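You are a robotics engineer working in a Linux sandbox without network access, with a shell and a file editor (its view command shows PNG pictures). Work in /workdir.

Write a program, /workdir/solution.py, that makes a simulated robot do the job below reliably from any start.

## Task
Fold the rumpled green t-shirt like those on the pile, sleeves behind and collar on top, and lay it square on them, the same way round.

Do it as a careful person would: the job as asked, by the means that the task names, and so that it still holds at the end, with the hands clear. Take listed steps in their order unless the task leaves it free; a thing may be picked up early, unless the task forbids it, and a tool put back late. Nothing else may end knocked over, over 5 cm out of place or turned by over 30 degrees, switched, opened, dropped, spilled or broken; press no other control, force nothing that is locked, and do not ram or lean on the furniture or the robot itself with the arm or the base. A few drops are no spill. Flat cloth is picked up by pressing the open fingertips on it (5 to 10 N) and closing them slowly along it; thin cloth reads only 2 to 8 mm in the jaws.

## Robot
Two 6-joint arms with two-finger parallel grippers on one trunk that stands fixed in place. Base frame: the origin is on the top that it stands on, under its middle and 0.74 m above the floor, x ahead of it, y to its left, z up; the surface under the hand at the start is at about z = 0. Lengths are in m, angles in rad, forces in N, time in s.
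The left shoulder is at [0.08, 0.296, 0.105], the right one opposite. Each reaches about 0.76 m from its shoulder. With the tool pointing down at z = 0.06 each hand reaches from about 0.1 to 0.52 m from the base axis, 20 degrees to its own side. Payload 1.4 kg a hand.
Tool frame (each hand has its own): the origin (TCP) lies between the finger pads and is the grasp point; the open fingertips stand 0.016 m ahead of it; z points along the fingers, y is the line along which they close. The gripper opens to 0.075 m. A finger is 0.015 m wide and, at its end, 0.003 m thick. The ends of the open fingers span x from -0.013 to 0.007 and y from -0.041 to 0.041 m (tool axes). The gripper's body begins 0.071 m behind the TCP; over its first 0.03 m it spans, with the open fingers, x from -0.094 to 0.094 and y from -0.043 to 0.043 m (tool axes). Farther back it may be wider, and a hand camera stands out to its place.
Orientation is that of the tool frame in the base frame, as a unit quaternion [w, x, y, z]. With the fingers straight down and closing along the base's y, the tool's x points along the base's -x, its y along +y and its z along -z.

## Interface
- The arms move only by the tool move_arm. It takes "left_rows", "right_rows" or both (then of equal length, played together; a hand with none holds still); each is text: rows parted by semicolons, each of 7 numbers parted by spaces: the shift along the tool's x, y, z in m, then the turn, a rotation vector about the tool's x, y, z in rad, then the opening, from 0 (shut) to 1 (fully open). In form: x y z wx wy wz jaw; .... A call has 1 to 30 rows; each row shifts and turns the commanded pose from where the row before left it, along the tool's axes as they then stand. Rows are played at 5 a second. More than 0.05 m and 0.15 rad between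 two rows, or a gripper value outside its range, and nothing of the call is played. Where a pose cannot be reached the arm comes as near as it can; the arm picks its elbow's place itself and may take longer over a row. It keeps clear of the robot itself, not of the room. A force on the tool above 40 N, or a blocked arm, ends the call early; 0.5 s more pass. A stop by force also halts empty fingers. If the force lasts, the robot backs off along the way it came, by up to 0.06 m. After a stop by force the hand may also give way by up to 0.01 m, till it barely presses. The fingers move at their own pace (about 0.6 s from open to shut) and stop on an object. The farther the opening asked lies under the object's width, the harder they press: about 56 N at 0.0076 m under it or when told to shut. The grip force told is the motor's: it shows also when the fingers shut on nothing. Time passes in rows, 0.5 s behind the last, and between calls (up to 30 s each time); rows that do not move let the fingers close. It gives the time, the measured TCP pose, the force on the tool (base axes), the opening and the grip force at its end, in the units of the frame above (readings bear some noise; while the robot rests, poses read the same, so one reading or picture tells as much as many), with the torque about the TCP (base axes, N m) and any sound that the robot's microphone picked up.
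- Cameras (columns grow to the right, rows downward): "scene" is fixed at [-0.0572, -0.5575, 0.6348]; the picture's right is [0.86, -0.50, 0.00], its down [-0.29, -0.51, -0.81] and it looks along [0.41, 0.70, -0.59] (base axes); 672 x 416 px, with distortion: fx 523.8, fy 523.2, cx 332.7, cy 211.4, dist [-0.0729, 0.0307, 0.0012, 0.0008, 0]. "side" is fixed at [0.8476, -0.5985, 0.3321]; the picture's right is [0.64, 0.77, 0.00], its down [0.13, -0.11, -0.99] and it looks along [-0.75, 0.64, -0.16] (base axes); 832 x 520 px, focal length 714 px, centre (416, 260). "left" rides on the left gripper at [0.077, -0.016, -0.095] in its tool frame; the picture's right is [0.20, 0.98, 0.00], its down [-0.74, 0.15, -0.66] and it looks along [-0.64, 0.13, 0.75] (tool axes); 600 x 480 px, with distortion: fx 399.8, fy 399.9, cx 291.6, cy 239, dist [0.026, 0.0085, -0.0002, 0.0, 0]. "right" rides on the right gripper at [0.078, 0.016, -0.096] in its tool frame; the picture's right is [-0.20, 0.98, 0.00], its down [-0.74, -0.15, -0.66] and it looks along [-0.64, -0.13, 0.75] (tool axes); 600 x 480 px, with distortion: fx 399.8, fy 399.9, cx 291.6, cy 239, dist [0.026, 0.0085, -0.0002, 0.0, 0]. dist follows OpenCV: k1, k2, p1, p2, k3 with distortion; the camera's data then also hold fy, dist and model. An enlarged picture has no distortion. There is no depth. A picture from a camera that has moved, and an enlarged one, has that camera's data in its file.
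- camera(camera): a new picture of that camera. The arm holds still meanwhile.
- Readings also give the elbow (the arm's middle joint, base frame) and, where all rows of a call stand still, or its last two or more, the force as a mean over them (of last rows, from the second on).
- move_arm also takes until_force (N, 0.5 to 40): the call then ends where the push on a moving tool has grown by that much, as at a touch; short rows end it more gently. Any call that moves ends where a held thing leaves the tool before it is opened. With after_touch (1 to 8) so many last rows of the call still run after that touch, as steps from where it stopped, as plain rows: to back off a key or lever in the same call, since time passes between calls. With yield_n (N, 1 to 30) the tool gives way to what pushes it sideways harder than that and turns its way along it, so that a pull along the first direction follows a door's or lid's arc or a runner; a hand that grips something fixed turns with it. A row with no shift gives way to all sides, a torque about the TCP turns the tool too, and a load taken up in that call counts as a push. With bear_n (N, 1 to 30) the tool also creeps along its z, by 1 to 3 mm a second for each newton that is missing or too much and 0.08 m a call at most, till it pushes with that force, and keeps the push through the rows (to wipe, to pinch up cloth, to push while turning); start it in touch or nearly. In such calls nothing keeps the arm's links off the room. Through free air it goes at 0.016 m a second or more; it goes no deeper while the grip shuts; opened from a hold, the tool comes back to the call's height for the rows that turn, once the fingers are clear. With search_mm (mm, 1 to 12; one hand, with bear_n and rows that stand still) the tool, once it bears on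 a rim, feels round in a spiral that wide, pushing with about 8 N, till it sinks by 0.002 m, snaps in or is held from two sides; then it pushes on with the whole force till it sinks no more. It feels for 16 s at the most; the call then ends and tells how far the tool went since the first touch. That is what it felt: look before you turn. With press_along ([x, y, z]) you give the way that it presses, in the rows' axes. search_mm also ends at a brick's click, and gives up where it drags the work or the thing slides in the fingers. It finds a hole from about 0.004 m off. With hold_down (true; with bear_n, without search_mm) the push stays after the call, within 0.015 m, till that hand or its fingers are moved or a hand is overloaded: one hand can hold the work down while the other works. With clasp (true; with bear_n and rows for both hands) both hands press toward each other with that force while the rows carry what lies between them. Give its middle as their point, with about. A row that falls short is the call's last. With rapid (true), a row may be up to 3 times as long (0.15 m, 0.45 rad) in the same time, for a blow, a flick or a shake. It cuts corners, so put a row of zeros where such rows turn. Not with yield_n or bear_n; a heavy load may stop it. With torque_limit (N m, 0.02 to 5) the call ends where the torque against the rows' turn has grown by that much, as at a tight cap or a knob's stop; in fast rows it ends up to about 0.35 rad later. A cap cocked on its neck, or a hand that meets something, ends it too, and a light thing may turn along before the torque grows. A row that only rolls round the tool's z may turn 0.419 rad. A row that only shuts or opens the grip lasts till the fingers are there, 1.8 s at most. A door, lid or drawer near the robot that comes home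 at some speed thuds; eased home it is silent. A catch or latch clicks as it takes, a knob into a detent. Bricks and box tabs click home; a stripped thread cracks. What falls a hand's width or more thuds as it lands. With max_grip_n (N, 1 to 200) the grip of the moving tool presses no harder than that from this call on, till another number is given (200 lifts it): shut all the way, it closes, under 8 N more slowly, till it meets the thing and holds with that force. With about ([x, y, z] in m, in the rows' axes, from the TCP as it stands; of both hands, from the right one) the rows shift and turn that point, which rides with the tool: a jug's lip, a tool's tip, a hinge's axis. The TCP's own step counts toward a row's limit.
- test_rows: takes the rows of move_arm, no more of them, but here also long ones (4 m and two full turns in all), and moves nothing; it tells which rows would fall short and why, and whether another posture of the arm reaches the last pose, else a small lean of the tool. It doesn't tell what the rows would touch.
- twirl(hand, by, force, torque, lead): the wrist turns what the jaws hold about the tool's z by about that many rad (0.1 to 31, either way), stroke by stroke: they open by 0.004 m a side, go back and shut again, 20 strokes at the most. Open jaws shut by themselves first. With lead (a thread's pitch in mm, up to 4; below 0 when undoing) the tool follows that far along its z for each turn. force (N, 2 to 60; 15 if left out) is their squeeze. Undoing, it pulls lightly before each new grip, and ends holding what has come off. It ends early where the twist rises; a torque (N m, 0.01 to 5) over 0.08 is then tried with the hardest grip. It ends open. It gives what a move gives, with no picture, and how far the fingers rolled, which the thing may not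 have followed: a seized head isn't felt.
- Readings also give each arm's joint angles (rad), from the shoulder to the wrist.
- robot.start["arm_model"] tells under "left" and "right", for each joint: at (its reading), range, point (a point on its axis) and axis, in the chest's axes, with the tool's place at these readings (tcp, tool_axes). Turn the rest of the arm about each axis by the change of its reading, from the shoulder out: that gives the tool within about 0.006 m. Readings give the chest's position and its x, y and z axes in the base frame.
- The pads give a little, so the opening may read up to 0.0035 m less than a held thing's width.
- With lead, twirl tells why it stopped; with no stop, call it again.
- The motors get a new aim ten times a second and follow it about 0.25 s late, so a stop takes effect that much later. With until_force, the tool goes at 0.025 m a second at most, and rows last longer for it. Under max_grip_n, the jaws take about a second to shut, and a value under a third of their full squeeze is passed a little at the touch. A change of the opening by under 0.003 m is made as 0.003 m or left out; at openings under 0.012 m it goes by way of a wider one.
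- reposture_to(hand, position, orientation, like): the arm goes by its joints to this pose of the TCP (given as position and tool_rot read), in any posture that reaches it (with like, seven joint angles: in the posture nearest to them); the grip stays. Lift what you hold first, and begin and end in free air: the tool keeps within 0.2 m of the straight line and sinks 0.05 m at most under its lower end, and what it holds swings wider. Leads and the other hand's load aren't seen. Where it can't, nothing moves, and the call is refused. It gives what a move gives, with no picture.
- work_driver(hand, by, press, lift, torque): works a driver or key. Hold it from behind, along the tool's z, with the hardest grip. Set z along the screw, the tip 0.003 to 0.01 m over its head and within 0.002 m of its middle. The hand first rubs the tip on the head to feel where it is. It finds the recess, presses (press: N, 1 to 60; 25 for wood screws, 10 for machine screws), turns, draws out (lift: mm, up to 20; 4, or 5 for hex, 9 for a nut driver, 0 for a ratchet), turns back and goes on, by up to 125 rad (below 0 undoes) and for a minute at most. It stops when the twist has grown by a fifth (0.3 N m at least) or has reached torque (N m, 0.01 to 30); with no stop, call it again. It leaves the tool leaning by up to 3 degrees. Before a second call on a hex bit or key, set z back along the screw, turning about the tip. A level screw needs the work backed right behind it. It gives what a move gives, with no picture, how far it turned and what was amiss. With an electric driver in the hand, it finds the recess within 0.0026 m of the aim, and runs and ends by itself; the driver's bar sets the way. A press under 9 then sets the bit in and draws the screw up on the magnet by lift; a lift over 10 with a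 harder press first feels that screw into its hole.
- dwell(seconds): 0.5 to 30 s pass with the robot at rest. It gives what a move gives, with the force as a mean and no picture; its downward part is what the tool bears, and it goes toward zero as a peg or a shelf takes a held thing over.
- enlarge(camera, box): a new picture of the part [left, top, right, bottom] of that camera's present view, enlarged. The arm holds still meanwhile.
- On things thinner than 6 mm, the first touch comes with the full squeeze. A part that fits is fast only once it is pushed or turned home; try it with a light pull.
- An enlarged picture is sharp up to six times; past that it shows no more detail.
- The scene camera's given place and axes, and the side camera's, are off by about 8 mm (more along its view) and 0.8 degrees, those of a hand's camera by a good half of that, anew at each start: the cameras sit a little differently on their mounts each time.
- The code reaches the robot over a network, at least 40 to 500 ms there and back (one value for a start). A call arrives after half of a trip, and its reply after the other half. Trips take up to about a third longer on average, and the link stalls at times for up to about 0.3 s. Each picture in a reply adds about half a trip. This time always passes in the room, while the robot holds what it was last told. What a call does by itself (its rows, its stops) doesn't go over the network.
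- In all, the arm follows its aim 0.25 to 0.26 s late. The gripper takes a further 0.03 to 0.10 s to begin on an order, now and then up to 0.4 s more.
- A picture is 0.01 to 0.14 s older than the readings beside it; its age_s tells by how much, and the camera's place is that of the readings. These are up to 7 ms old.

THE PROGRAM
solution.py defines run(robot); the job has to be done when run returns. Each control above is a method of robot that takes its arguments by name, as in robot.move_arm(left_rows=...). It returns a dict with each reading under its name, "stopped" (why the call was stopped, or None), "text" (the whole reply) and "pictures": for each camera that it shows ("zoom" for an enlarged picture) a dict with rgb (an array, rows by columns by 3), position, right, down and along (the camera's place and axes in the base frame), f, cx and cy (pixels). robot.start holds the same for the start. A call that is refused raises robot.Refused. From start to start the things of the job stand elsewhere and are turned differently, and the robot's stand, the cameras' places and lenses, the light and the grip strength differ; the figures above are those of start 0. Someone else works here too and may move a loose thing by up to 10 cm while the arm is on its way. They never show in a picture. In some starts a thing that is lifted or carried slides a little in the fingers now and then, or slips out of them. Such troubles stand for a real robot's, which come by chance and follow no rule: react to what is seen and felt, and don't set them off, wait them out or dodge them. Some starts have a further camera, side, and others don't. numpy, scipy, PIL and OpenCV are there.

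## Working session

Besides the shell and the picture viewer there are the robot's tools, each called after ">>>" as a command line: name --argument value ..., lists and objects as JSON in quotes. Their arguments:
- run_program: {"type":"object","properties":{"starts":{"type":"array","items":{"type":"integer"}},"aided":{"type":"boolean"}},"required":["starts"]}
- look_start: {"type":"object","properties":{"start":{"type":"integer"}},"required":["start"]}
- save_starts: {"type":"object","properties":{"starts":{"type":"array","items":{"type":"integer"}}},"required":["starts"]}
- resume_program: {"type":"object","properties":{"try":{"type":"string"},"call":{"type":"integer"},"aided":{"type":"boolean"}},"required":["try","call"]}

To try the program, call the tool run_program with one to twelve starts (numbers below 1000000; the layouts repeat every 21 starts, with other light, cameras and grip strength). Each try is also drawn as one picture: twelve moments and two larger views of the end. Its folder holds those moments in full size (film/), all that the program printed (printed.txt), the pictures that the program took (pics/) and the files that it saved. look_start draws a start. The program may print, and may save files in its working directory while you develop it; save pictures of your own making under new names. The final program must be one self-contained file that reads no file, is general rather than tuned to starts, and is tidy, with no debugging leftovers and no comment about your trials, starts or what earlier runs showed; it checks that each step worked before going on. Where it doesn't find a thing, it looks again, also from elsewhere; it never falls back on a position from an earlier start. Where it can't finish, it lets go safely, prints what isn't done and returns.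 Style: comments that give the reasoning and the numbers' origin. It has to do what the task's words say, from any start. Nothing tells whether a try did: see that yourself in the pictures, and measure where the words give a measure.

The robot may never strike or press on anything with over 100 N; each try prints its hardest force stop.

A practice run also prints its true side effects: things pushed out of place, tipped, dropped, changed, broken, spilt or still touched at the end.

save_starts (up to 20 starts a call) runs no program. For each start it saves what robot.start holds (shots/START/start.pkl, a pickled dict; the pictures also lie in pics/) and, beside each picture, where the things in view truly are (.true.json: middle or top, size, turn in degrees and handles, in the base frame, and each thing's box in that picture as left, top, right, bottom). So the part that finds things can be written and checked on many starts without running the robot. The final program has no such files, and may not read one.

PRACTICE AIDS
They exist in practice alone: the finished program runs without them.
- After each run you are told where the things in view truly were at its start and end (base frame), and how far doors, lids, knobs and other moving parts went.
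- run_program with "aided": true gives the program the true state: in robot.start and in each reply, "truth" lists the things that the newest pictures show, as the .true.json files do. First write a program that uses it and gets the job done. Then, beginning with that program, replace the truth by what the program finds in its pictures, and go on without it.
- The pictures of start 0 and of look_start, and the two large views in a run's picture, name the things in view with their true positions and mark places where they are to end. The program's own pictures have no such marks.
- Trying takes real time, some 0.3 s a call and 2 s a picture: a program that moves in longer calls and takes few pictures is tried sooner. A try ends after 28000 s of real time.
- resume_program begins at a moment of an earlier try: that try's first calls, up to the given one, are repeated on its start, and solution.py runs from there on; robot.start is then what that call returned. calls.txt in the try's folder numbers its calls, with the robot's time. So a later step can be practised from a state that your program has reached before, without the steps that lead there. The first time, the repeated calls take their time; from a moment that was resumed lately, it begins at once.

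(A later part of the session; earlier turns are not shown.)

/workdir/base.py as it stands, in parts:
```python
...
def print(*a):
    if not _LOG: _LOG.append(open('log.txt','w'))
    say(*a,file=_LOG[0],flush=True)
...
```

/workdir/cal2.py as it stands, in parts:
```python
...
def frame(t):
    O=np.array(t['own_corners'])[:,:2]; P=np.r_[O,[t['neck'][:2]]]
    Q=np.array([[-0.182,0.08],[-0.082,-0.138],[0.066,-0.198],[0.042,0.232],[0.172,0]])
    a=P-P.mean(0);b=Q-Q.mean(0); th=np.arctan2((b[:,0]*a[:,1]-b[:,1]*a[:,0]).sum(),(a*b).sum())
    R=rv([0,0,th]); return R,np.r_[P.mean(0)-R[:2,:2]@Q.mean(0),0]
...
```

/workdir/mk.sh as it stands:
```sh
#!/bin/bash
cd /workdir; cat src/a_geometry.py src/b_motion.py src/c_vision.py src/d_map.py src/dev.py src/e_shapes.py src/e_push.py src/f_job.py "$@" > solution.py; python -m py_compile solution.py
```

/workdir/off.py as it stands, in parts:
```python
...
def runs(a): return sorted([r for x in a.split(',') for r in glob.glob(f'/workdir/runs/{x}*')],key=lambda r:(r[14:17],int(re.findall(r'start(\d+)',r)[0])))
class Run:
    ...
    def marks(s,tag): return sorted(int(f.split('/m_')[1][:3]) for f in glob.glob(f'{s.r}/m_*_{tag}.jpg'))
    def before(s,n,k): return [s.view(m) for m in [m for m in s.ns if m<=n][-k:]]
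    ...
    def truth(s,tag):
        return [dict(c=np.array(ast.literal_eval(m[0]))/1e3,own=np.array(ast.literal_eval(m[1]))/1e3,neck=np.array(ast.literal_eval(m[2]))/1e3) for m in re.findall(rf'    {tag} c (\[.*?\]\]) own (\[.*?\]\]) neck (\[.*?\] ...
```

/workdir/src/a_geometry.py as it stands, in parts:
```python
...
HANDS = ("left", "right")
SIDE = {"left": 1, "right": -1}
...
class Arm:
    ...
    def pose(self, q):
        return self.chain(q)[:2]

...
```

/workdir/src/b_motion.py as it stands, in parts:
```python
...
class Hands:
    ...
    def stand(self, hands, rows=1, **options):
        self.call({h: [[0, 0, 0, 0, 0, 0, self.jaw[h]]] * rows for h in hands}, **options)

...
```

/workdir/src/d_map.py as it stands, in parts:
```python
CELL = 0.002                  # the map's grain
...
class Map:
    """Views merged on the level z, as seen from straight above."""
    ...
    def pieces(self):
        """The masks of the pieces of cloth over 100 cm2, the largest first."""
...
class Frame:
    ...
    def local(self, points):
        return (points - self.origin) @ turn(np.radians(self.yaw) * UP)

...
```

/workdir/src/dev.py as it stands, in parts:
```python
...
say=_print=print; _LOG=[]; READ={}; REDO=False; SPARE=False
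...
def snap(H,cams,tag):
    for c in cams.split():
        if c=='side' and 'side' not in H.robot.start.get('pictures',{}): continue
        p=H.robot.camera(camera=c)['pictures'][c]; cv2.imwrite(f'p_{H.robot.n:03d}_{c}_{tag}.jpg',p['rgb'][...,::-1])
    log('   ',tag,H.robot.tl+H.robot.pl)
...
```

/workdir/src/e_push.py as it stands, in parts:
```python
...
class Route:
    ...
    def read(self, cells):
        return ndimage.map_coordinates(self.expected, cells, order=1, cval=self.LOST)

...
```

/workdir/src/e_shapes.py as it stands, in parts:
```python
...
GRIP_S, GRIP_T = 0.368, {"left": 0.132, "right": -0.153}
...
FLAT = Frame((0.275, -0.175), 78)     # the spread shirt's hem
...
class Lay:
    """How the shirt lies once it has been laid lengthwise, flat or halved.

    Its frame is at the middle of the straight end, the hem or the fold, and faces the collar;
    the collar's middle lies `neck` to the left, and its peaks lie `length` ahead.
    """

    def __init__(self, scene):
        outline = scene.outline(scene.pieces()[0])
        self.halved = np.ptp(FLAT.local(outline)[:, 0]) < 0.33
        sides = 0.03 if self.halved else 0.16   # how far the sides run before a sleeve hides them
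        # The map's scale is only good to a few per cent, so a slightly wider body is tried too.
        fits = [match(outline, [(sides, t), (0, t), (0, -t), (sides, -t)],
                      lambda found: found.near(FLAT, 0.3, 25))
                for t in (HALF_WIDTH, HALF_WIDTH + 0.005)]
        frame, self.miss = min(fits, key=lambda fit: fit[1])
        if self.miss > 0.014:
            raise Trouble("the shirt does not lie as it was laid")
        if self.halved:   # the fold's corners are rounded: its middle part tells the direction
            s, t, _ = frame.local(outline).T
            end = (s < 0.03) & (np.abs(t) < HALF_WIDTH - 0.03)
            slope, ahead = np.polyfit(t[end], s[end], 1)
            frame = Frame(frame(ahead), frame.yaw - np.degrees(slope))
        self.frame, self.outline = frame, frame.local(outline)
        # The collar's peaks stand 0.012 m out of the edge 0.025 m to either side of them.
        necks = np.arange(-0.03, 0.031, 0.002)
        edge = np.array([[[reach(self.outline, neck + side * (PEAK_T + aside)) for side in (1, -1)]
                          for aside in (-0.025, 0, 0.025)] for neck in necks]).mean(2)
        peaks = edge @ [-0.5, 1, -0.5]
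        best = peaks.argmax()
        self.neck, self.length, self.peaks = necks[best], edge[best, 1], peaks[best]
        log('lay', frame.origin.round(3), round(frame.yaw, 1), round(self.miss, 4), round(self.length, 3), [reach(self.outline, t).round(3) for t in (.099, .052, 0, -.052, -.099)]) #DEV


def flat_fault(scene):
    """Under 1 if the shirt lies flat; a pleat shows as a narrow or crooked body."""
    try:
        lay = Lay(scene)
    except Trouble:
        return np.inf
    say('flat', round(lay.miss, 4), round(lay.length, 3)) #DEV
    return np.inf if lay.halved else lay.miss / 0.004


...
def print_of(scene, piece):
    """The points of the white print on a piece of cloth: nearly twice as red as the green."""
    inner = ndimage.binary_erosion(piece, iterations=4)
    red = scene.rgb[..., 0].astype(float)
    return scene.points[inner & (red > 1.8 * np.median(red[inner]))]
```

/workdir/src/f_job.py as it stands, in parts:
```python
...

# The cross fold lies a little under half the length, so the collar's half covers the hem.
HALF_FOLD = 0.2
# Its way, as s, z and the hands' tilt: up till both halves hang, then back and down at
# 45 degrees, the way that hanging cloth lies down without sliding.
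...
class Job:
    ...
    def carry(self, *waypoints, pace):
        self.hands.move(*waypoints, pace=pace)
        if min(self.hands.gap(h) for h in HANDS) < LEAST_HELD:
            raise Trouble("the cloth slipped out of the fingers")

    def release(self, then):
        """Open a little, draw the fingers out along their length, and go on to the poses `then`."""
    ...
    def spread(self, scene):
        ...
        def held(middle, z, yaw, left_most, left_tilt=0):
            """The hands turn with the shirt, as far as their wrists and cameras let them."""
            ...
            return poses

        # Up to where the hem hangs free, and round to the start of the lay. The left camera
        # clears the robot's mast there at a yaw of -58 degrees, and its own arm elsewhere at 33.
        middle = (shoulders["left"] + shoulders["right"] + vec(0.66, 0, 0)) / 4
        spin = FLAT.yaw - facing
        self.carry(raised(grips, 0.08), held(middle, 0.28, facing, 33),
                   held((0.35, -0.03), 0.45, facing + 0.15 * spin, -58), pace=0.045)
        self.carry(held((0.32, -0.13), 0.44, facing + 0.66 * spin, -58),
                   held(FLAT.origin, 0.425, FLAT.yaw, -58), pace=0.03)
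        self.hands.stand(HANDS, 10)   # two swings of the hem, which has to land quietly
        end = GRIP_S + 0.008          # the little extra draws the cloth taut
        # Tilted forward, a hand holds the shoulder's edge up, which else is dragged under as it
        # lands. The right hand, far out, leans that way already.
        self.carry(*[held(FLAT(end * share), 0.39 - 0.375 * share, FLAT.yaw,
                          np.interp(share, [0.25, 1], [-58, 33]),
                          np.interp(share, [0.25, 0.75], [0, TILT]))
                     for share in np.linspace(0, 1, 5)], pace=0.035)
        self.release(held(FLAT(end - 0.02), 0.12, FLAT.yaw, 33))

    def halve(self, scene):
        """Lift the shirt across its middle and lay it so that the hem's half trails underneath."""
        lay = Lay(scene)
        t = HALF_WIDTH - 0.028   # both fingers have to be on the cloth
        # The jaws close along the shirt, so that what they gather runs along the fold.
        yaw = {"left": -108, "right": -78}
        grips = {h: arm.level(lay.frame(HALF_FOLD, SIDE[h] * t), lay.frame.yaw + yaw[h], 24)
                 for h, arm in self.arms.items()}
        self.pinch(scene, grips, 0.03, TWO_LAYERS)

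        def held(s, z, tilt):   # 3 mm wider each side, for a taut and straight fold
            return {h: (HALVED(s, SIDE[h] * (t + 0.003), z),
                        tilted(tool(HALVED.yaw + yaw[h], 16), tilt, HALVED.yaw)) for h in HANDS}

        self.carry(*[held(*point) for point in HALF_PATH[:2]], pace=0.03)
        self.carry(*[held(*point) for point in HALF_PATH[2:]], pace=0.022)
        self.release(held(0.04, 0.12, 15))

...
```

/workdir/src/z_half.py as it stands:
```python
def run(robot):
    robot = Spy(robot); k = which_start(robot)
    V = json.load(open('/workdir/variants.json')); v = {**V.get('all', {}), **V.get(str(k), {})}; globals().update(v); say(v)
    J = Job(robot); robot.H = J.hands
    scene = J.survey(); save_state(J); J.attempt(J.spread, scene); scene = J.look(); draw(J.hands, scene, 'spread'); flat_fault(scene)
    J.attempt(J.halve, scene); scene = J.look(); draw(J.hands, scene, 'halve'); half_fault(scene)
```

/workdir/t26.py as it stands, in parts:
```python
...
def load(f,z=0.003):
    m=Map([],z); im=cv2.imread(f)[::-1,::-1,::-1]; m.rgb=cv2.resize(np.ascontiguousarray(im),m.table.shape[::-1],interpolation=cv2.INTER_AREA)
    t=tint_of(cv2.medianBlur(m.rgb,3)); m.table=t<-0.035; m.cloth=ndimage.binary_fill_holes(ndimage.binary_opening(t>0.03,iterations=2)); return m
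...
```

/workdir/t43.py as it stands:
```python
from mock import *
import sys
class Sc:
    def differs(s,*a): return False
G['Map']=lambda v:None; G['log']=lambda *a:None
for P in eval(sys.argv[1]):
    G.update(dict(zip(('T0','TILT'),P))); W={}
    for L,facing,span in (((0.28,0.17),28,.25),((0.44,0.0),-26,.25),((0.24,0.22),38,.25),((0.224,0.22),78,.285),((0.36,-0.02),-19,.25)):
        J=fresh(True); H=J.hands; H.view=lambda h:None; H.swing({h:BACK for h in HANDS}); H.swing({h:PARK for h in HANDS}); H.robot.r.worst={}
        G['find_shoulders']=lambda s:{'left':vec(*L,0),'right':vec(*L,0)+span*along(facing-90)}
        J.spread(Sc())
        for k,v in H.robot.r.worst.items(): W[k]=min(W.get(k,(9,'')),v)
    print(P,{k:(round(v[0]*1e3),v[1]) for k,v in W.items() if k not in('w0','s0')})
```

View /workdir/v/a.png

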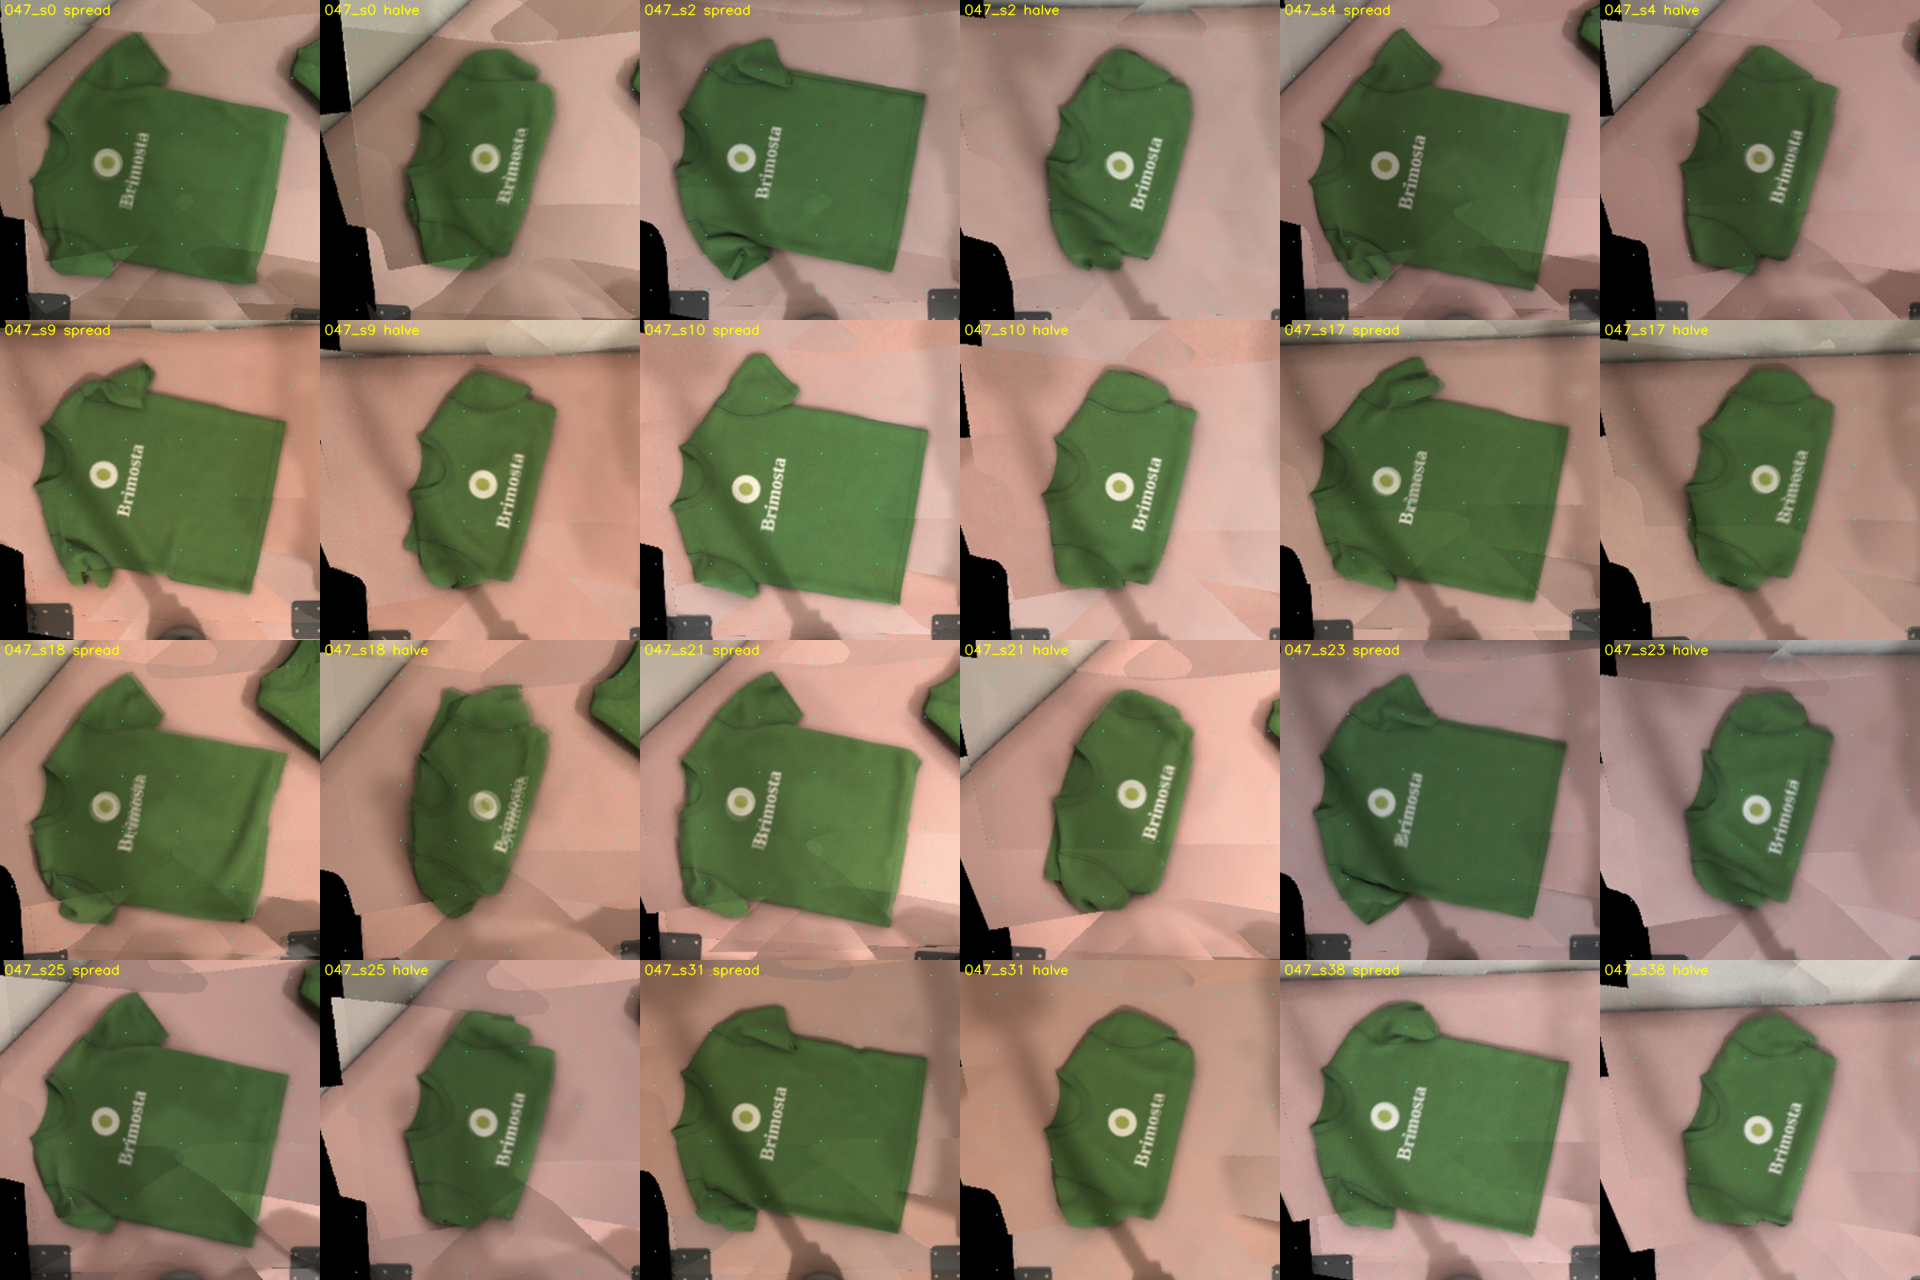

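```bash
cd /workdir; cat > t44.py <<'E'
from off import *
out=[]
for r in runs(sys.argv[1]):
    try: R=Run(r)
    except IndexError: continue
    sp,hv=R.marks('spread'),R.marks('halve'); TH=R.truth('halve')
    for n,T in zip(hv,TH):
        m=max(k for k in sp if k<n); row=[]
        for k in (m,n):
            sc=Map(R.before(k,4)); lay=Lay(sc); P=lay.frame.local(print_of(sc,sc.pieces()[0]))
            row+=[lay.length,lay.neck,lay.peaks,P[:,0].mean(),P[:,1].mean(),np.percentile(P[:,0],98),len(P)/1e3]
        row+=list(lay.frame.local(T['neck'])[:2])+list(lay.frame.local(T['own'][:2])[:,0])
        out.append((R.name,row)); print(R.name.ljust(12),*[f'{x*1e3:4.0f}' for x in row],flush=True)
pickle.dump(out,open('/workdir/v/t44.pkl','wb'))
E
python t44.py 044,046,047; python - <<'E'
import pickle,numpy as np
D=pickle.load(open('/workdir/v/t44.pkl','rb')); A=np.array([r for _,r in D])*1e3
L,N,PK,PS,PT,PTOP,_,hL,hN,hPK,hPS,hPT,hTOP,_,nS,nT,h1,h2=A.T
for nm,x in (('none',0*L),('length',L),('print',PS),('both',(L+PS)/2)): print(nm,'vs neck',(nS-x).mean().round(1),(nS-x).std().round(1),'vs seen',(hL-x).mean().round(1),(hL-x).std().round(1))
print('neck t: peaks',(nT-hN).mean().round(1),(nT-hN).std().round(1),'print',(nT-hPT).mean().round(1),(nT-hPT).std().round(1),'none',nT.mean().round(1),nT.std().round(1),'both',(nT-(hN+hPT)/2).std().round(1))
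print('neck s: length',(nS-hL).mean().round(1),(nS-hL).std().round(1),'print',(nS-hPS).mean().round(1),(nS-hPS).std().round(1))
E
```

```text
044_start0    400   -8    5  279  -12  322  749  224    8    8   73   -3  119 1004  228   25  191  191
044_start2    416  -14   10  283   -5  328  932  243    0   12   84    8  130  984  237    3  140  174
044_start2    418   -2   11  276    9  322  932  234   -8    9   83   13  129  961  229   -4  151  167
044_start5    416    4   10  282    9  322  644  226    0   11   78   16  124  964  215    9  166  182
044_start7    421    0   11  284    3  329  745  233   10   10   85    9  133 1058  220   15  160  172
044_start7    417  -20   11  282    0  326  842  225   -4   12   73   10  121 1064  211    7  192  183
044_start11   409    4   12  277    5  323  757  226   16   11   78    8  125 1040  216   20  147  180
044_start12   426  -20   11  282  -15  327  765  242  -10   10   81  -19  129 1150  236   11  141  153
044_start12   416  -14   11  277   -9  318  705  228   -2   12   71    6  117  996  214   12  170  179
044_start13   426   -8   11  281   -3  326  823  220   14   11   78    7  116  774  200   14  170  162
044_start14   418  -12    9  286   -8  330  774  225   14    9   79   -3  124  919  210   31  152  154
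044_start16   430   -6   10  283    4  329  986  235    4   11   82   10  128  933  220   15  154  163
044_start16   421   -8   10  279    6  324  917  223    2   11   75   13  118  866  205   14  191  154
044_start18   415   -6   10  273  -12  316  744  221   16   11   65   -0  113 1131  194    5  173  157
044_start21   393  -28    7  278  -13  319  694  220   -8    9   74   -3  119  962  225    6  155  195
044_start39   417   -8   11  268   -7  315  868  213    4   10   64   11  107  953  186  -11  155  146
046_start1    416  -16   11  280  -12  325  892  228   -4   12   78   -4  126 1055  216   -3  156  148
046_start2    429  -10   12  282   -3  328  973  231    2   12   76    5  121  908  221    5  153  178
046_start3    422    2    9  279   11  324  798  232   -8   11   83   12  128  914  224  -16  179  183
046_start4    409   10   10  279   15  321  664  219   12   10   69   10  114 1010  205   32  162  178
046_start5    421   -8   11  278   -6  324  752  219    6   11   68    3  114 1011  208   25  196  172
046_start9    405  -22    6  279   -9  323  917  226  -12    8   76   -8  121  921  220    3  159  150
046_start10   416  -12    9  285   -6  330  921  226   28    6   83    2  129  967  222   36  153  165
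046_start11   417   -2   11  280    2  325  729  225    2   10   76    7  123 1018  217   10  154  181
046_start13   416   -6   10  278   -2  325  799  220    4   10   70    6  116  994  200    7  191  164
046_start17   411  -12    9  278   -4  322  913  226   -4   10   71    4  115  936  207  -10  179  161
046_start18   393  -10   11  270   -5  310  599  207    0    5   60    7  106 1036  171   -5  200  126
046_start18   404  -16    8  268    3  311  725  208   -8   10   55   12  102 1050  179  -17  154  129
047_start0    418   -6    8  273  -10  316  817  224    2    9   67   -9  115 1096  226   22  182  191
047_start2    419   -4   10  283    6  327  882  230  -16    8   78    9  124  959  225  -13  156  170
047_start4    435   -8   11  284   -7  331  759  235    2   10   80    2  127 1048  221   24  181  176
047_start9    414  -10   11  277   -2  321  873  220    4   12   73    6  117  934  209    7  203  173
047_start10   430    0   11  282   -0  327  917  236    4   13   82    6  128  947  223   11  173  175
047_start17   426   -8   12  276   -4  322  925  224   -4   12   66    1  113 1000  204   -9  164  159
047_start18   408   10    8  263    2  308  782  208   -6    3   49    6   98 1105  175   -9  128  169
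047_start21   396  -30    7  266  -26  309  800  213  -14    4   63   -9  111 1068  215   -4  203  182
047_start23   419   -4   10  280    8  326  979  213    0    9   74   13  119  979  209    1  156  179
047_start25   424   -8   10  281  -11  326  858  231    4   11   74    0  123 1070  220   23  132  186
047_start31   427  -10   11  280   -1  326  985  235   -2   12   81    5  126  933  218    6  175  178
047_start38   428   -4   11  281    2  326  949  224    0   10   80    7  125  928  209  -12  169  170
none vs neck 212.2 14.9 vs seen 224.9 8.5
length vs neck -204.4 15.1 vs seen -191.7 8.3
print vs neck -66.1 12.1 vs seen -53.4 6.0
both vs neck -135.2 13.0 vs seen -122.5 6.0
neck t: peaks 6.0 9.9 print 2.8 16.8 none 7.2 13.6 both 12.7
neck s: length -12.7 9.1 print 138.3 9.8
```

```bash
cd /workdir; python - <<'E'
s=open('src/f_job.py').read()
old=s[s.index("        self.carry(held((0.32, -0.13), 0.44"):s.index("    def halve(self, scene):")]
print(old)
new='''        self.carry(held((0.32, -0.13), 0.44, facing + 0.66 * spin, -58),
                   held(FLAT(S0), 0.425, FLAT.yaw, -58), pace=0.03)
        self.hands.stand(HANDS, 10)   # two swings of the hem, which has to land quietly
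        probe(self, 'hang') #DEV
        self.carry(*[held(FLAT(s), z, FLAT.yaw, most, tilt) for s, z, most, tilt in LAY_PATH],
                   pace=0.035)
        self.release(held(FLAT(GRIP_S - 0.01), 0.12, FLAT.yaw, 33))

'''
s=s.replace(old,new)
s=s.replace('''# The cross fold lies a little under half''','''# The way that lays the hanging shirt out, as s, z, and the left hand's greatest yaw and its tilt.
# The hem is trailed as it lands, and then the hands go down at 45 degrees, the way that hanging
# cloth lies down without sliding. The tilt holds the shoulder's edge up, which would be dragged
# under; the right hand, far out, leans that way already. The last 0.008 m draw the cloth taut.
S0 = -0.03
LAY_PATH = [(-0.03, 0.41, -58, 0), (0.055, 0.342, -58, 0), (0.094, 0.30, -58, 0), (0.282, 0.109, 3, 28),
            (GRIP_S + 0.008, 0.015, 33, 28)]
# The cross fold lies a little under half''')
s=s.replace('''# The cross fold lies a little under half the length, so the collar's half covers the hem.
HALF_FOLD = 0.2
''','''# The cross fold lies this far below the print's middle: a little under half the shirt's length,
# so the collar's half covers the hem. The hem itself may lie curled and is no safe mark.
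HALF_FOLD = 0.079
''')
s=s.replace("lay.frame(HALF_FOLD, SIDE[h] * t), lay.frame.yaw + yaw[h], 24)\n                 for h, arm","lay.frame(lay.chest - HALF_FOLD, SIDE[h] * t),\n                              lay.frame.yaw + yaw[h], 24) for h, arm")
open('src/f_job.py','w').write(s)
e=open('src/e_shapes.py').read()
e=e.replace('''    the collar's middle lies `neck` to the left, and its peaks lie `length` ahead.
    """

    def __init__(self, scene):
        outline = scene.outline(scene.pieces()[0])
''','''    the collar's middle lies `neck` to the left, its peaks `length` and the print `chest` ahead.
    """

    def __init__(self, scene):
        piece = scene.pieces()[0]
        outline, printed = scene.outline(piece), print_of(scene, piece)
''')
e=e.replace("        if self.miss > 0.014:\n","        if self.miss > 0.014 or len(printed) * CELL ** 2 < 0.001:\n")
e=e.replace("        self.frame, self.outline = frame, frame.local(outline)\n","        self.frame, self.outline = frame, frame.local(outline)\n        self.chest = frame.local(printed)[:, 0].mean()\n")
e=e.replace("say('flat', round(lay.miss, 4), round(lay.length, 3))","say('flat', round(lay.miss, 4), round(lay.length, 3), round(lay.chest, 3))")
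open('src/e_shapes.py','w').write(e)
d=open('src/dev.py').read()
d+='''
def probe(J, tag, F=None):
    H = J.hands
    if not PROBE: return
    snap(H, 'scene side', tag); T = H.robot.truth; F = F or FLAT
    f = lambda p: (F.local(np.array(p)) * 1e3).round().astype(int).tolist()
    say(tag, 'hem', *[f(p) for p in T['own_corners'][:2]], 'neck', f(T['neck']), 'top', T['top_z'], 'tips', *[f(H.pose(h)[0])[::2] for h in HANDS])
PROBE=False
'''
open('src/dev.py','w').write(d)
E
./mk.sh src/z_half.py; sed -i "s/('T0','TILT')/('S0','LAY_PATH')/; s/print(P,/print(P[0],/" t43.py; python t43.py "[(s,[(s,.41,-58,0)]+LAY_PATH[1:]) for s in (0,-.03,-.045)]"
```

```text
        self.carry(held((0.32, -0.13), 0.44, facing + 0.66 * spin, -58),
                   held(FLAT.origin, 0.425, FLAT.yaw, -58), pace=0.03)
        self.hands.stand(HANDS, 10)   # two swings of the hem, which has to land quietly
        end = GRIP_S + 0.008          # the little extra draws the cloth taut
        # Tilted forward, a hand holds the shoulder's edge up, which else is dragged under as it
        # lands. The right hand, far out, leans that way already.
        self.carry(*[held(FLAT(end * share), 0.39 - 0.375 * share, FLAT.yaw,
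                          np.interp(share, [0.25, 1], [-58, 33]),
                          np.interp(share, [0.25, 0.75], [0, TILT]))
                     for share in np.linspace(0, 1, 5)], pace=0.035)
        self.release(held(FLAT(end - 0.02), 0.12, FLAT.yaw, 33))


0 {'jump': (-198, 'r'), 'ik': (0, 'r'), 'elbow': (879, 'l'), 'arms': (44, 'w2/fore'), 'w45': (47, 'lbody'), 's45': (75, 'lelbow'), 'table': (7, 'rbody'), 'mast': (37, 'lcam'), 'self': (29, 'l')}
-0.03 {'jump': (-198, 'r'), 'ik': (0, 'r'), 'elbow': (879, 'l'), 'arms': (44, 'w2/fore'), 'w45': (47, 'lbody'), 's45': (75, 'lelbow'), 'table': (7, 'rbody'), 'mast': (33, 'lcam'), 'self': (29, 'l')}
-0.045 {'jump': (-198, 'r'), 'ik': (0, 'l'), 'elbow': (879, 'l'), 'arms': (44, 'w2/fore'), 'w45': (47, 'lbody'), 's45': (75, 'lelbow'), 'table': (7, 'rbody'), 'mast': (32, 'lcam'), 'self': (29, 'l')}
```

```bash
cd /workdir; echo '{"all":{"PROBE":true}}' > variants.json
```

```text
(no output)
```

>>> run_program --starts '[0,21,42,63,18,39,60,81,8,13,11,9]' --aided true

```text
start 0: the program ran to its end; ended at 152 s after 83 calls; force stops 0; side effects: none; picture: runs/048_start0/film.png
truly, at the start (base frame, m): green t-shirt middle [0.252, 0.024, 0.009], its own corners (two of the hem, then the upper outer ends) [[0.054, 0.009, 0.002], [0.245, -0.136, 0.002], [0.403, -0.12, 0.002], [0.18, 0.248, 0.003]], the middle of its top edge [0.404, 0.105, 0.002], 64% lying open; folded green t-shirt middle [0.506, -0.296, 0.031], turned -44.0 degrees; folded green t-shirt middle [0.519, -0.294, 0.01], turned -46.0 degrees
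truly, at the end (base frame, m): green t-shirt middle [0.363, 0.083, 0.009], its own corners (two of the hem, then the upper outer ends) [[0.23, 0.166, 0.002], [0.541, 0.121, 0.003], [0.532, 0.057, 0.001], [0.196, 0.124, 0.001]], the middle of its top edge [0.381, 0.198, 0.01], 51% lying open; folded green t-shirt middle [0.506, -0.296, 0.031], turned -44.0 degrees; folded green t-shirt middle [0.519, -0.294, 0.01], turned -46.0 degrees
{'PROBE': True}
hang hem [-55, 145, 54] [-17, -170, 64] neck [34, -5, 407] top 0.442 tips [-24, 426] [-31, 430]
flat 0.0034 0.426 0.281
half 0.0048 0.224 0.004 0.0094

start 21: the program ran to its end; ended at 166 s after 84 calls; force stops 0; side effects: none; picture: runs/048_start21/film.png
truly, at the start (base frame, m): green t-shirt middle [0.252, 0.024, 0.009], its own corners (two of the hem, then the upper outer ends) [[0.054, 0.009, 0.002], [0.245, -0.136, 0.002], [0.403, -0.12, 0.002], [0.18, 0.248, 0.003]], the middle of its top edge [0.404, 0.105, 0.002], 64% lying open; folded green t-shirt middle [0.506, -0.296, 0.031], turned -44.0 degrees; folded green t-shirt middle [0.519, -0.294, 0.01], turned -46.0 degrees
truly, at the end (base frame, m): green t-shirt middle [0.365, 0.082, 0.008], its own corners (two of the hem, then the upper outer ends) [[0.255, 0.184, 0.001], [0.543, 0.125, 0.011], [0.536, 0.057, 0.001], [0.196, 0.133, 0.001]], the middle of its top edge [0.379, 0.198, 0.005], 51% lying open; folded green t-shirt middle [0.506, -0.296, 0.031], turned -44.0 degrees; folded green t-shirt middle [0.519, -0.294, 0.01], turned -46.0 degrees
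{'PROBE': True}
hang hem [-40, 147, 54] [-29, -169, 64] neck [34, -1, 402] top 0.44 tips [-23, 426] [-29, 432]
flat 0.0055 0.418 0.275
half 0.0049 0.226 0.01 0.0093

start 42: the program ran to its end; ended at 150 s after 85 calls; force stops 0; side effects: none; picture: runs/048_start42/film.png
truly, at the start (base frame, m): green t-shirt middle [0.252, 0.024, 0.009], its own corners (two of the hem, then the upper outer ends) [[0.054, 0.009, 0.002], [0.245, -0.136, 0.002], [0.403, -0.12, 0.002], [0.18, 0.248, 0.003]], the middle of its top edge [0.404, 0.105, 0.002], 64% lying open; folded green t-shirt middle [0.506, -0.296, 0.031], turned -44.0 degrees; folded green t-shirt middle [0.519, -0.294, 0.01], turned -46.0 degrees
truly, at the end (base frame, m): green t-shirt middle [0.364, 0.086, 0.008], its own corners (two of the hem, then the upper outer ends) [[0.238, 0.214, 0.002], [0.542, 0.116, 0.003], [0.53, 0.065, 0.001], [0.184, 0.124, 0.001]], the middle of its top edge [0.382, 0.194, 0.002], 51% lying open; folded green t-shirt middle [0.506, -0.296, 0.031], turned -44.0 degrees; folded green t-shirt middle [0.519, -0.294, 0.01], turned -46.0 degrees
{'PROBE': True}
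hang hem [-51, 143, 56] [-53, -163, 66] neck [15, -4, 382] top 0.437 tips [-23, 427] [-32, 431]
flat 0.003 0.414 0.285
half 0.0035 0.225 0.01 0.01

start 63: the program ran to its end; ended at 164 s after 83 calls; force stops 0; side effects: none; picture: runs/048_start63/film.png
truly, at the start (base frame, m): green t-shirt middle [0.252, 0.024, 0.009], its own corners (two of the hem, then the upper outer ends) [[0.054, 0.009, 0.002], [0.245, -0.136, 0.002], [0.403, -0.12, 0.002], [0.18, 0.248, 0.003]], the middle of its top edge [0.404, 0.105, 0.002], 64% lying open; folded green t-shirt middle [0.506, -0.296, 0.031], turned -44.0 degrees; folded green t-shirt middle [0.519, -0.294, 0.01], turned -46.0 degrees
truly, at the end (base frame, m): green t-shirt middle [0.366, 0.085, 0.008], its own corners (two of the hem, then the upper outer ends) [[0.234, 0.222, 0.002], [0.545, 0.125, 0.002], [0.513, 0.067, 0.001], [0.183, 0.135, 0.001]], the middle of its top edge [0.391, 0.191, 0.002], 51% lying open; folded green t-shirt middle [0.506, -0.296, 0.031], turned -44.0 degrees; folded green t-shirt middle [0.519, -0.294, 0.01], turned -46.0 degrees
{'PROBE': True}
hang hem [-51, 145, 55] [-49, -162, 64] neck [35, -4, 401] top 0.436 tips [-23, 426] [-30, 430]
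flat 0.0039 0.411 0.28
half 0.0038 0.221 0.004 0.0095

start 18: the program ran to its end; ended at 150 s after 84 calls; force stops 0; side effects: none; picture: runs/048_start18/film.png
truly, at the start (base frame, m): green t-shirt middle [0.208, -0.052, 0.009], its own corners (two of the hem, then the upper outer ends) [[0.009, -0.068, 0.002], [0.202, -0.212, 0.002], [0.36, -0.195, 0.002], [0.134, 0.172, 0.003]], the middle of its top edge [0.359, 0.031, 0.002], 63% lying open; folded green t-shirt middle [0.506, -0.296, 0.031], turned -44.0 degrees; folded green t-shirt middle [0.519, -0.294, 0.01], turned -46.0 degrees
truly, at the end (base frame, m): green t-shirt middle [0.377, 0.047, 0.01], its own corners (two of the hem, then the upper outer ends) [[0.256, 0.167, 0.002], [0.517, 0.044, 0.002], [0.524, -0.002, 0.001], [0.224, 0.112, 0.001]], the middle of its top edge [0.418, 0.151, 0.005], 48% lying open; folded green t-shirt middle [0.506, -0.296, 0.031], turned -44.0 degrees; folded green t-shirt middle [0.519, -0.294, 0.01], turned -46.0 degrees
{'PROBE': True}
hang hem [-66, 148, 45] [-83, -162, 65] neck [18, 4, 412] top 0.443 tips [-23, 426] [-29, 429]
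flat 0.0028 0.421 0.278
half 0.0055 0.214 0.002 0.0077

start 39: the program ran to its end; ended at 153 s after 86 calls; force stops 0; side effects: none; picture: runs/048_start39/film.png
truly, at the start (base frame, m): green t-shirt middle [0.208, -0.052, 0.009], its own corners (two of the hem, then the upper outer ends) [[0.009, -0.068, 0.002], [0.202, -0.212, 0.002], [0.36, -0.195, 0.002], [0.134, 0.172, 0.003]], the middle of its top edge [0.359, 0.031, 0.002], 63% lying open; folded green t-shirt middle [0.506, -0.296, 0.031], turned -44.0 degrees; folded green t-shirt middle [0.519, -0.294, 0.01], turned -46.0 degrees
truly, at the end (base frame, m): green t-shirt middle [0.369, 0.055, 0.009], its own corners (two of the hem, then the upper outer ends) [[0.244, 0.138, 0.002], [0.518, 0.067, 0.002], [0.518, 0.015, 0.001], [0.224, 0.143, 0.001]], the middle of its top edge [0.405, 0.166, 0.002], 50% lying open; folded green t-shirt middle [0.506, -0.296, 0.031], turned -44.0 degrees; folded green t-shirt middle [0.519, -0.294, 0.01], turned -46.0 degrees
{'PROBE': True}
hang hem [-46, 136, 38] [-107, -151, 68] neck [-2, 1, 439] top 0.45 tips [-23, 427] [-30, 429]
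flat 0.0031 0.42 0.272
half 0.0049 0.224 0.006 0.0108

start 60: the program ran to its end; ended at 151 s after 89 calls; force stops 0; side effects: none; picture: runs/048_start60/film.png
truly, at the start (base frame, m): green t-shirt middle [0.208, -0.052, 0.009], its own corners (two of the hem, then the upper outer ends) [[0.009, -0.068, 0.002], [0.202, -0.212, 0.002], [0.36, -0.195, 0.002], [0.134, 0.172, 0.003]], the middle of its top edge [0.359, 0.031, 0.002], 63% lying open; folded green t-shirt middle [0.506, -0.296, 0.031], turned -44.0 degrees; folded green t-shirt middle [0.519, -0.294, 0.01], turned -46.0 degrees
truly, at the end (base frame, m): green t-shirt middle [0.459, 0.098, 0.022], its own corners (two of the hem, then the upper outer ends) [[0.296, 0.029, 0.013], [0.582, 0.027, 0.007], [0.582, 0.07, 0.007], [0.284, 0.135, 0.001]], the middle of its top edge [0.5, 0.128, 0.007], 31% lying open; folded green t-shirt middle [0.506, -0.296, 0.031], turned -44.0 degrees; folded green t-shirt middle [0.519, -0.294, 0.01], turned -46.0 degrees
{'PROBE': True}
hang hem [-54, 150, 48] [-85, -153, 70] neck [11, 10, 409] top 0.435 tips [-23, 426] [-31, 432]
flat 0.0036 0.414 0.272
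A step has to be done again: stopped in row 9 (left hand): the held thing left the tool; the commanded pose is now the measured one

start 81: the program ran to its end; ended at 159 s after 84 calls; force stops 0; side effects: none; picture: runs/048_start81/film.png
truly, at the start (base frame, m): green t-shirt middle [0.208, -0.052, 0.009], its own corners (two of the hem, then the upper outer ends) [[0.009, -0.068, 0.002], [0.202, -0.212, 0.002], [0.36, -0.195, 0.002], [0.134, 0.172, 0.003]], the middle of its top edge [0.359, 0.031, 0.002], 63% lying open; folded green t-shirt middle [0.506, -0.296, 0.031], turned -44.0 degrees; folded green t-shirt middle [0.519, -0.294, 0.01], turned -46.0 degrees
truly, at the end (base frame, m): green t-shirt middle [0.377, 0.049, 0.007], its own corners (two of the hem, then the upper outer ends) [[0.258, 0.192, 0.002], [0.555, 0.077, 0.002], [0.543, 0.0, 0.001], [0.217, 0.14, 0.001]], the middle of its top edge [0.413, 0.159, 0.005], 52% lying open; folded green t-shirt middle [0.506, -0.296, 0.031], turned -44.0 degrees; folded green t-shirt middle [0.519, -0.294, 0.01], turned -46.0 degrees
{'PROBE': True}
hang hem [-51, 133, 39] [-100, -159, 73] neck [15, 6, 432] top 0.451 tips [-24, 428] [-30, 432]
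flat 0.0051 0.419 0.27
half 0.0027 0.22 0.008 0.0107

start 8: the program ran to its end; ended at 153 s after 91 calls; force stops 0; side effects: none; picture: runs/048_start8/film.png
truly, at the start (base frame, m): green t-shirt middle [0.244, -0.036, 0.009], its own corners (two of the hem, then the upper outer ends) [[0.055, -0.098, 0.002], [0.275, -0.193, 0.002], [0.425, -0.14, 0.002], [0.119, 0.164, 0.003]], the middle of its top edge [0.371, 0.08, 0.002], 64% lying open; folded green t-shirt middle [0.506, -0.296, 0.031], turned -44.0 degrees; folded green t-shirt middle [0.519, -0.294, 0.01], turned -46.0 degrees
truly, at the end (base frame, m): green t-shirt middle [0.377, 0.074, 0.008], its own corners (two of the hem, then the upper outer ends) [[0.25, 0.205, 0.002], [0.55, 0.114, 0.002], [0.545, 0.034, 0.001], [0.227, 0.141, 0.001]], the middle of its top edge [0.405, 0.182, 0.004], 52% lying open; folded green t-shirt middle [0.506, -0.296, 0.031], turned -44.0 degrees; folded green t-shirt middle [0.519, -0.294, 0.01], turned -46.0 degrees
{'PROBE': True}
hang hem [-49, 120, 37] [-48, -196, 68] neck [32, -13, 375] top 0.433 tips [-28, 427] [-31, 432]
flat 0.0026 0.412 0.279
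half 0.0041 0.223 0.002 0.0101

start 13: the program ran to its end; ended at 147 s after 83 calls; force stops 0; side effects: none; picture: runs/048_start13/film.png
truly, at the start (base frame, m): green t-shirt middle [0.229, -0.064, 0.009], its own corners (two of the hem, then the upper outer ends) [[0.033, -0.099, 0.002], [0.238, -0.224, 0.002], [0.394, -0.193, 0.002], [0.135, 0.151, 0.003]], the middle of its top edge [0.372, 0.032, 0.002], 64% lying open; folded green t-shirt middle [0.506, -0.296, 0.031], turned -44.0 degrees; folded green t-shirt middle [0.519, -0.294, 0.01], turned -46.0 degrees
truly, at the end (base frame, m): green t-shirt middle [0.366, 0.063, 0.009], its own corners (two of the hem, then the upper outer ends) [[0.245, 0.122, 0.002], [0.533, 0.091, 0.002], [0.53, 0.018, 0.001], [0.217, 0.161, 0.004]], the middle of its top edge [0.405, 0.167, 0.002], 48% lying open; folded green t-shirt middle [0.506, -0.296, 0.031], turned -44.0 degrees; folded green t-shirt middle [0.519, -0.294, 0.01], turned -46.0 degrees
{'PROBE': True}
hang hem [-53, 129, 35] [-98, -162, 70] neck [7, -1, 430] top 0.445 tips [-25, 423] [-34, 433]
flat 0.0023 0.434 0.283
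half 0.0042 0.223 -0.006 0.0116

start 11: the program crashed; ended at 137 s after 76 calls; force stops 0; side effects: promo tee is still touched; picture: runs/048_start11/film.png
truly, at the start (base frame, m): green t-shirt middle [0.269, -0.09, 0.009], its own corners (two of the hem, then the upper outer ends) [[0.076, -0.136, 0.002], [0.287, -0.249, 0.002], [0.441, -0.209, 0.002], [0.163, 0.12, 0.003]], the middle of its top edge [0.407, 0.014, 0.002], 64% lying open; folded green t-shirt middle [0.541, -0.331, 0.031], turned -44.0 degrees; folded green t-shirt middle [0.554, -0.329, 0.01], turned -46.0 degrees
truly, at the end (base frame, m): green t-shirt middle [0.464, 0.186, 0.06], its own corners (two of the hem, then the upper outer ends) [[0.343, 0.192, 0.003], [0.56, 0.159, 0.01], [0.585, 0.162, 0.053], [0.276, 0.239, 0.001]], the middle of its top edge [0.507, 0.21, 0.002], 26% lying open
pped in row 11 (left hand): the held thing left the tool; the commanded pose is now the measured one
Traceback (most recent call last):
  File "solution.py", line 1300, in attempt
    step(*arguments)
    ~~~~^^^^^^^^^^^^
  File "solution.py", line 1179, in halve
    self.carry(*[held(*point) for point in HALF_PATH[:2]], pace=0.03)
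    ~~~~~~~~~~^^^^^^^^^^^^^^^^^^^^^^^^^^^^^^^^^^^^^^^^^^^^^^^^^^^^^^^
  File "solution.py", line 1111, in carry
    self.hands.move(*waypoints, pace=pace)
    ~~~~~~~~~~~~~~~^^^^^^^^^^^^^^^^^^^^^^^
  File "solution.py", line 245, in move
    self.play({h: path[1:] for h, path in paths.items()}, **options)
    ~~~~~~~~~^^^^^^^^^^^^^^^^^^^^^^^^^^^^^^^^^^^^^^^^^^^^^^^^^^^^^^^
  File "solution.py", line 229, in play
    self.call({h: rows[h][first:first + 30] for h in rows}, **options)
    ~~~~~~~~~^^^^^^^^^^^^^^^^^^^^^^^^^^^^^^^^^^^^^^^^^^^^^^^^^^^^^^^^^
  File "solution.py", line 211, in call
    raise Trouble(amiss)
<run_path>.Trouble: stopped in row 11 (left hand): the held thing left the tool; the commanded pose is now the measured one

During handling of the above exception, another exception occurred:

Traceback (most recent call last):
  File "solution.py", line 1409, in run
    J.attempt(J.halve, scene); scene = J.look(); draw(J.hands, scene, 'halve'); half_fault(scene)
    ~~~~~~~~~^^^^^^^^^^^^^^^^
  File "solution.py", line 1304, in attempt
    self.let_go()
    ~~~~~~~~~~~^^
  File "solution.py", line 1288, in let_go
    hands.move({h: (np.minimum(tip, vec(1, 1, 0.1)), axes)
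    ~~~~~~~~~~^^^^^^^^^^^^^^^^^^^^^^^^^^^^^^^^^^^^^^^^^^^^
  File "solution.py", line 245, in move
    self.play({h: path[1:] for h, path in paths.items()}, **options)
    ~~~~~~~~~^^^^^^^^^^^^^^^^^^^^^^^^^^^^^^^^^^^^^^^^^^^^^^^^^^^^^^^
  File "solution.py", line 229, in play
    self.call({h: rows[h][first:first + 30] for h in rows}, **options)
    ~~~~~~~~~^^^^^^^^^^^^^^^^^^^^^^^^^^^^^^^^^^^^^^^^^^^^^^^^^^^^^^^^^
  File "solution.py", line 211, in call
    raise Trouble(amiss)
<run_path>.Trouble: stopped in row 1 (left hand): the held thing left the tool; the commanded pose is now the measured one

start 9: the program ran to its end; ended at 174 s after 93 calls; force stops 0; side effects: none; picture: runs/048_start9/film.png
truly, at the start (base frame, m): green t-shirt middle [0.221, -0.092, 0.009], its own corners (two of the hem, then the upper outer ends) [[0.087, 0.056, 0.002], [0.09, -0.184, 0.002], [0.199, -0.3, 0.002], [0.354, 0.102, 0.003]], the middle of its top edge [0.378, -0.162, 0.002], 64% lying open; folded green t-shirt middle [0.198, -0.517, 0.031], turned -89.0 degrees; folded green t-shirt middle [0.209, -0.524, 0.01], turned -91.0 degrees
truly, at the end (base frame, m): green t-shirt middle [0.363, 0.061, 0.008], its own corners (two of the hem, then the upper outer ends) [[0.254, 0.166, 0.002], [0.545, 0.107, 0.002], [0.544, 0.027, 0.001], [0.197, 0.119, 0.001]], the middle of its top edge [0.395, 0.167, 0.006], 50% lying open; folded green t-shirt middle [0.198, -0.517, 0.031], turned -89.0 degrees; folded green t-shirt middle [0.209, -0.524, 0.01], turned -91.0 degrees
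{'PROBE': True}
hang hem [-56, 154, 56] [-70, -152, 69] neck [27, 0, 458] top 0.474 tips [-19, 429] [-30, 430]
flat 0.0033 0.418 0.279
half 0.0046 0.218 -0.006 0.0113
```

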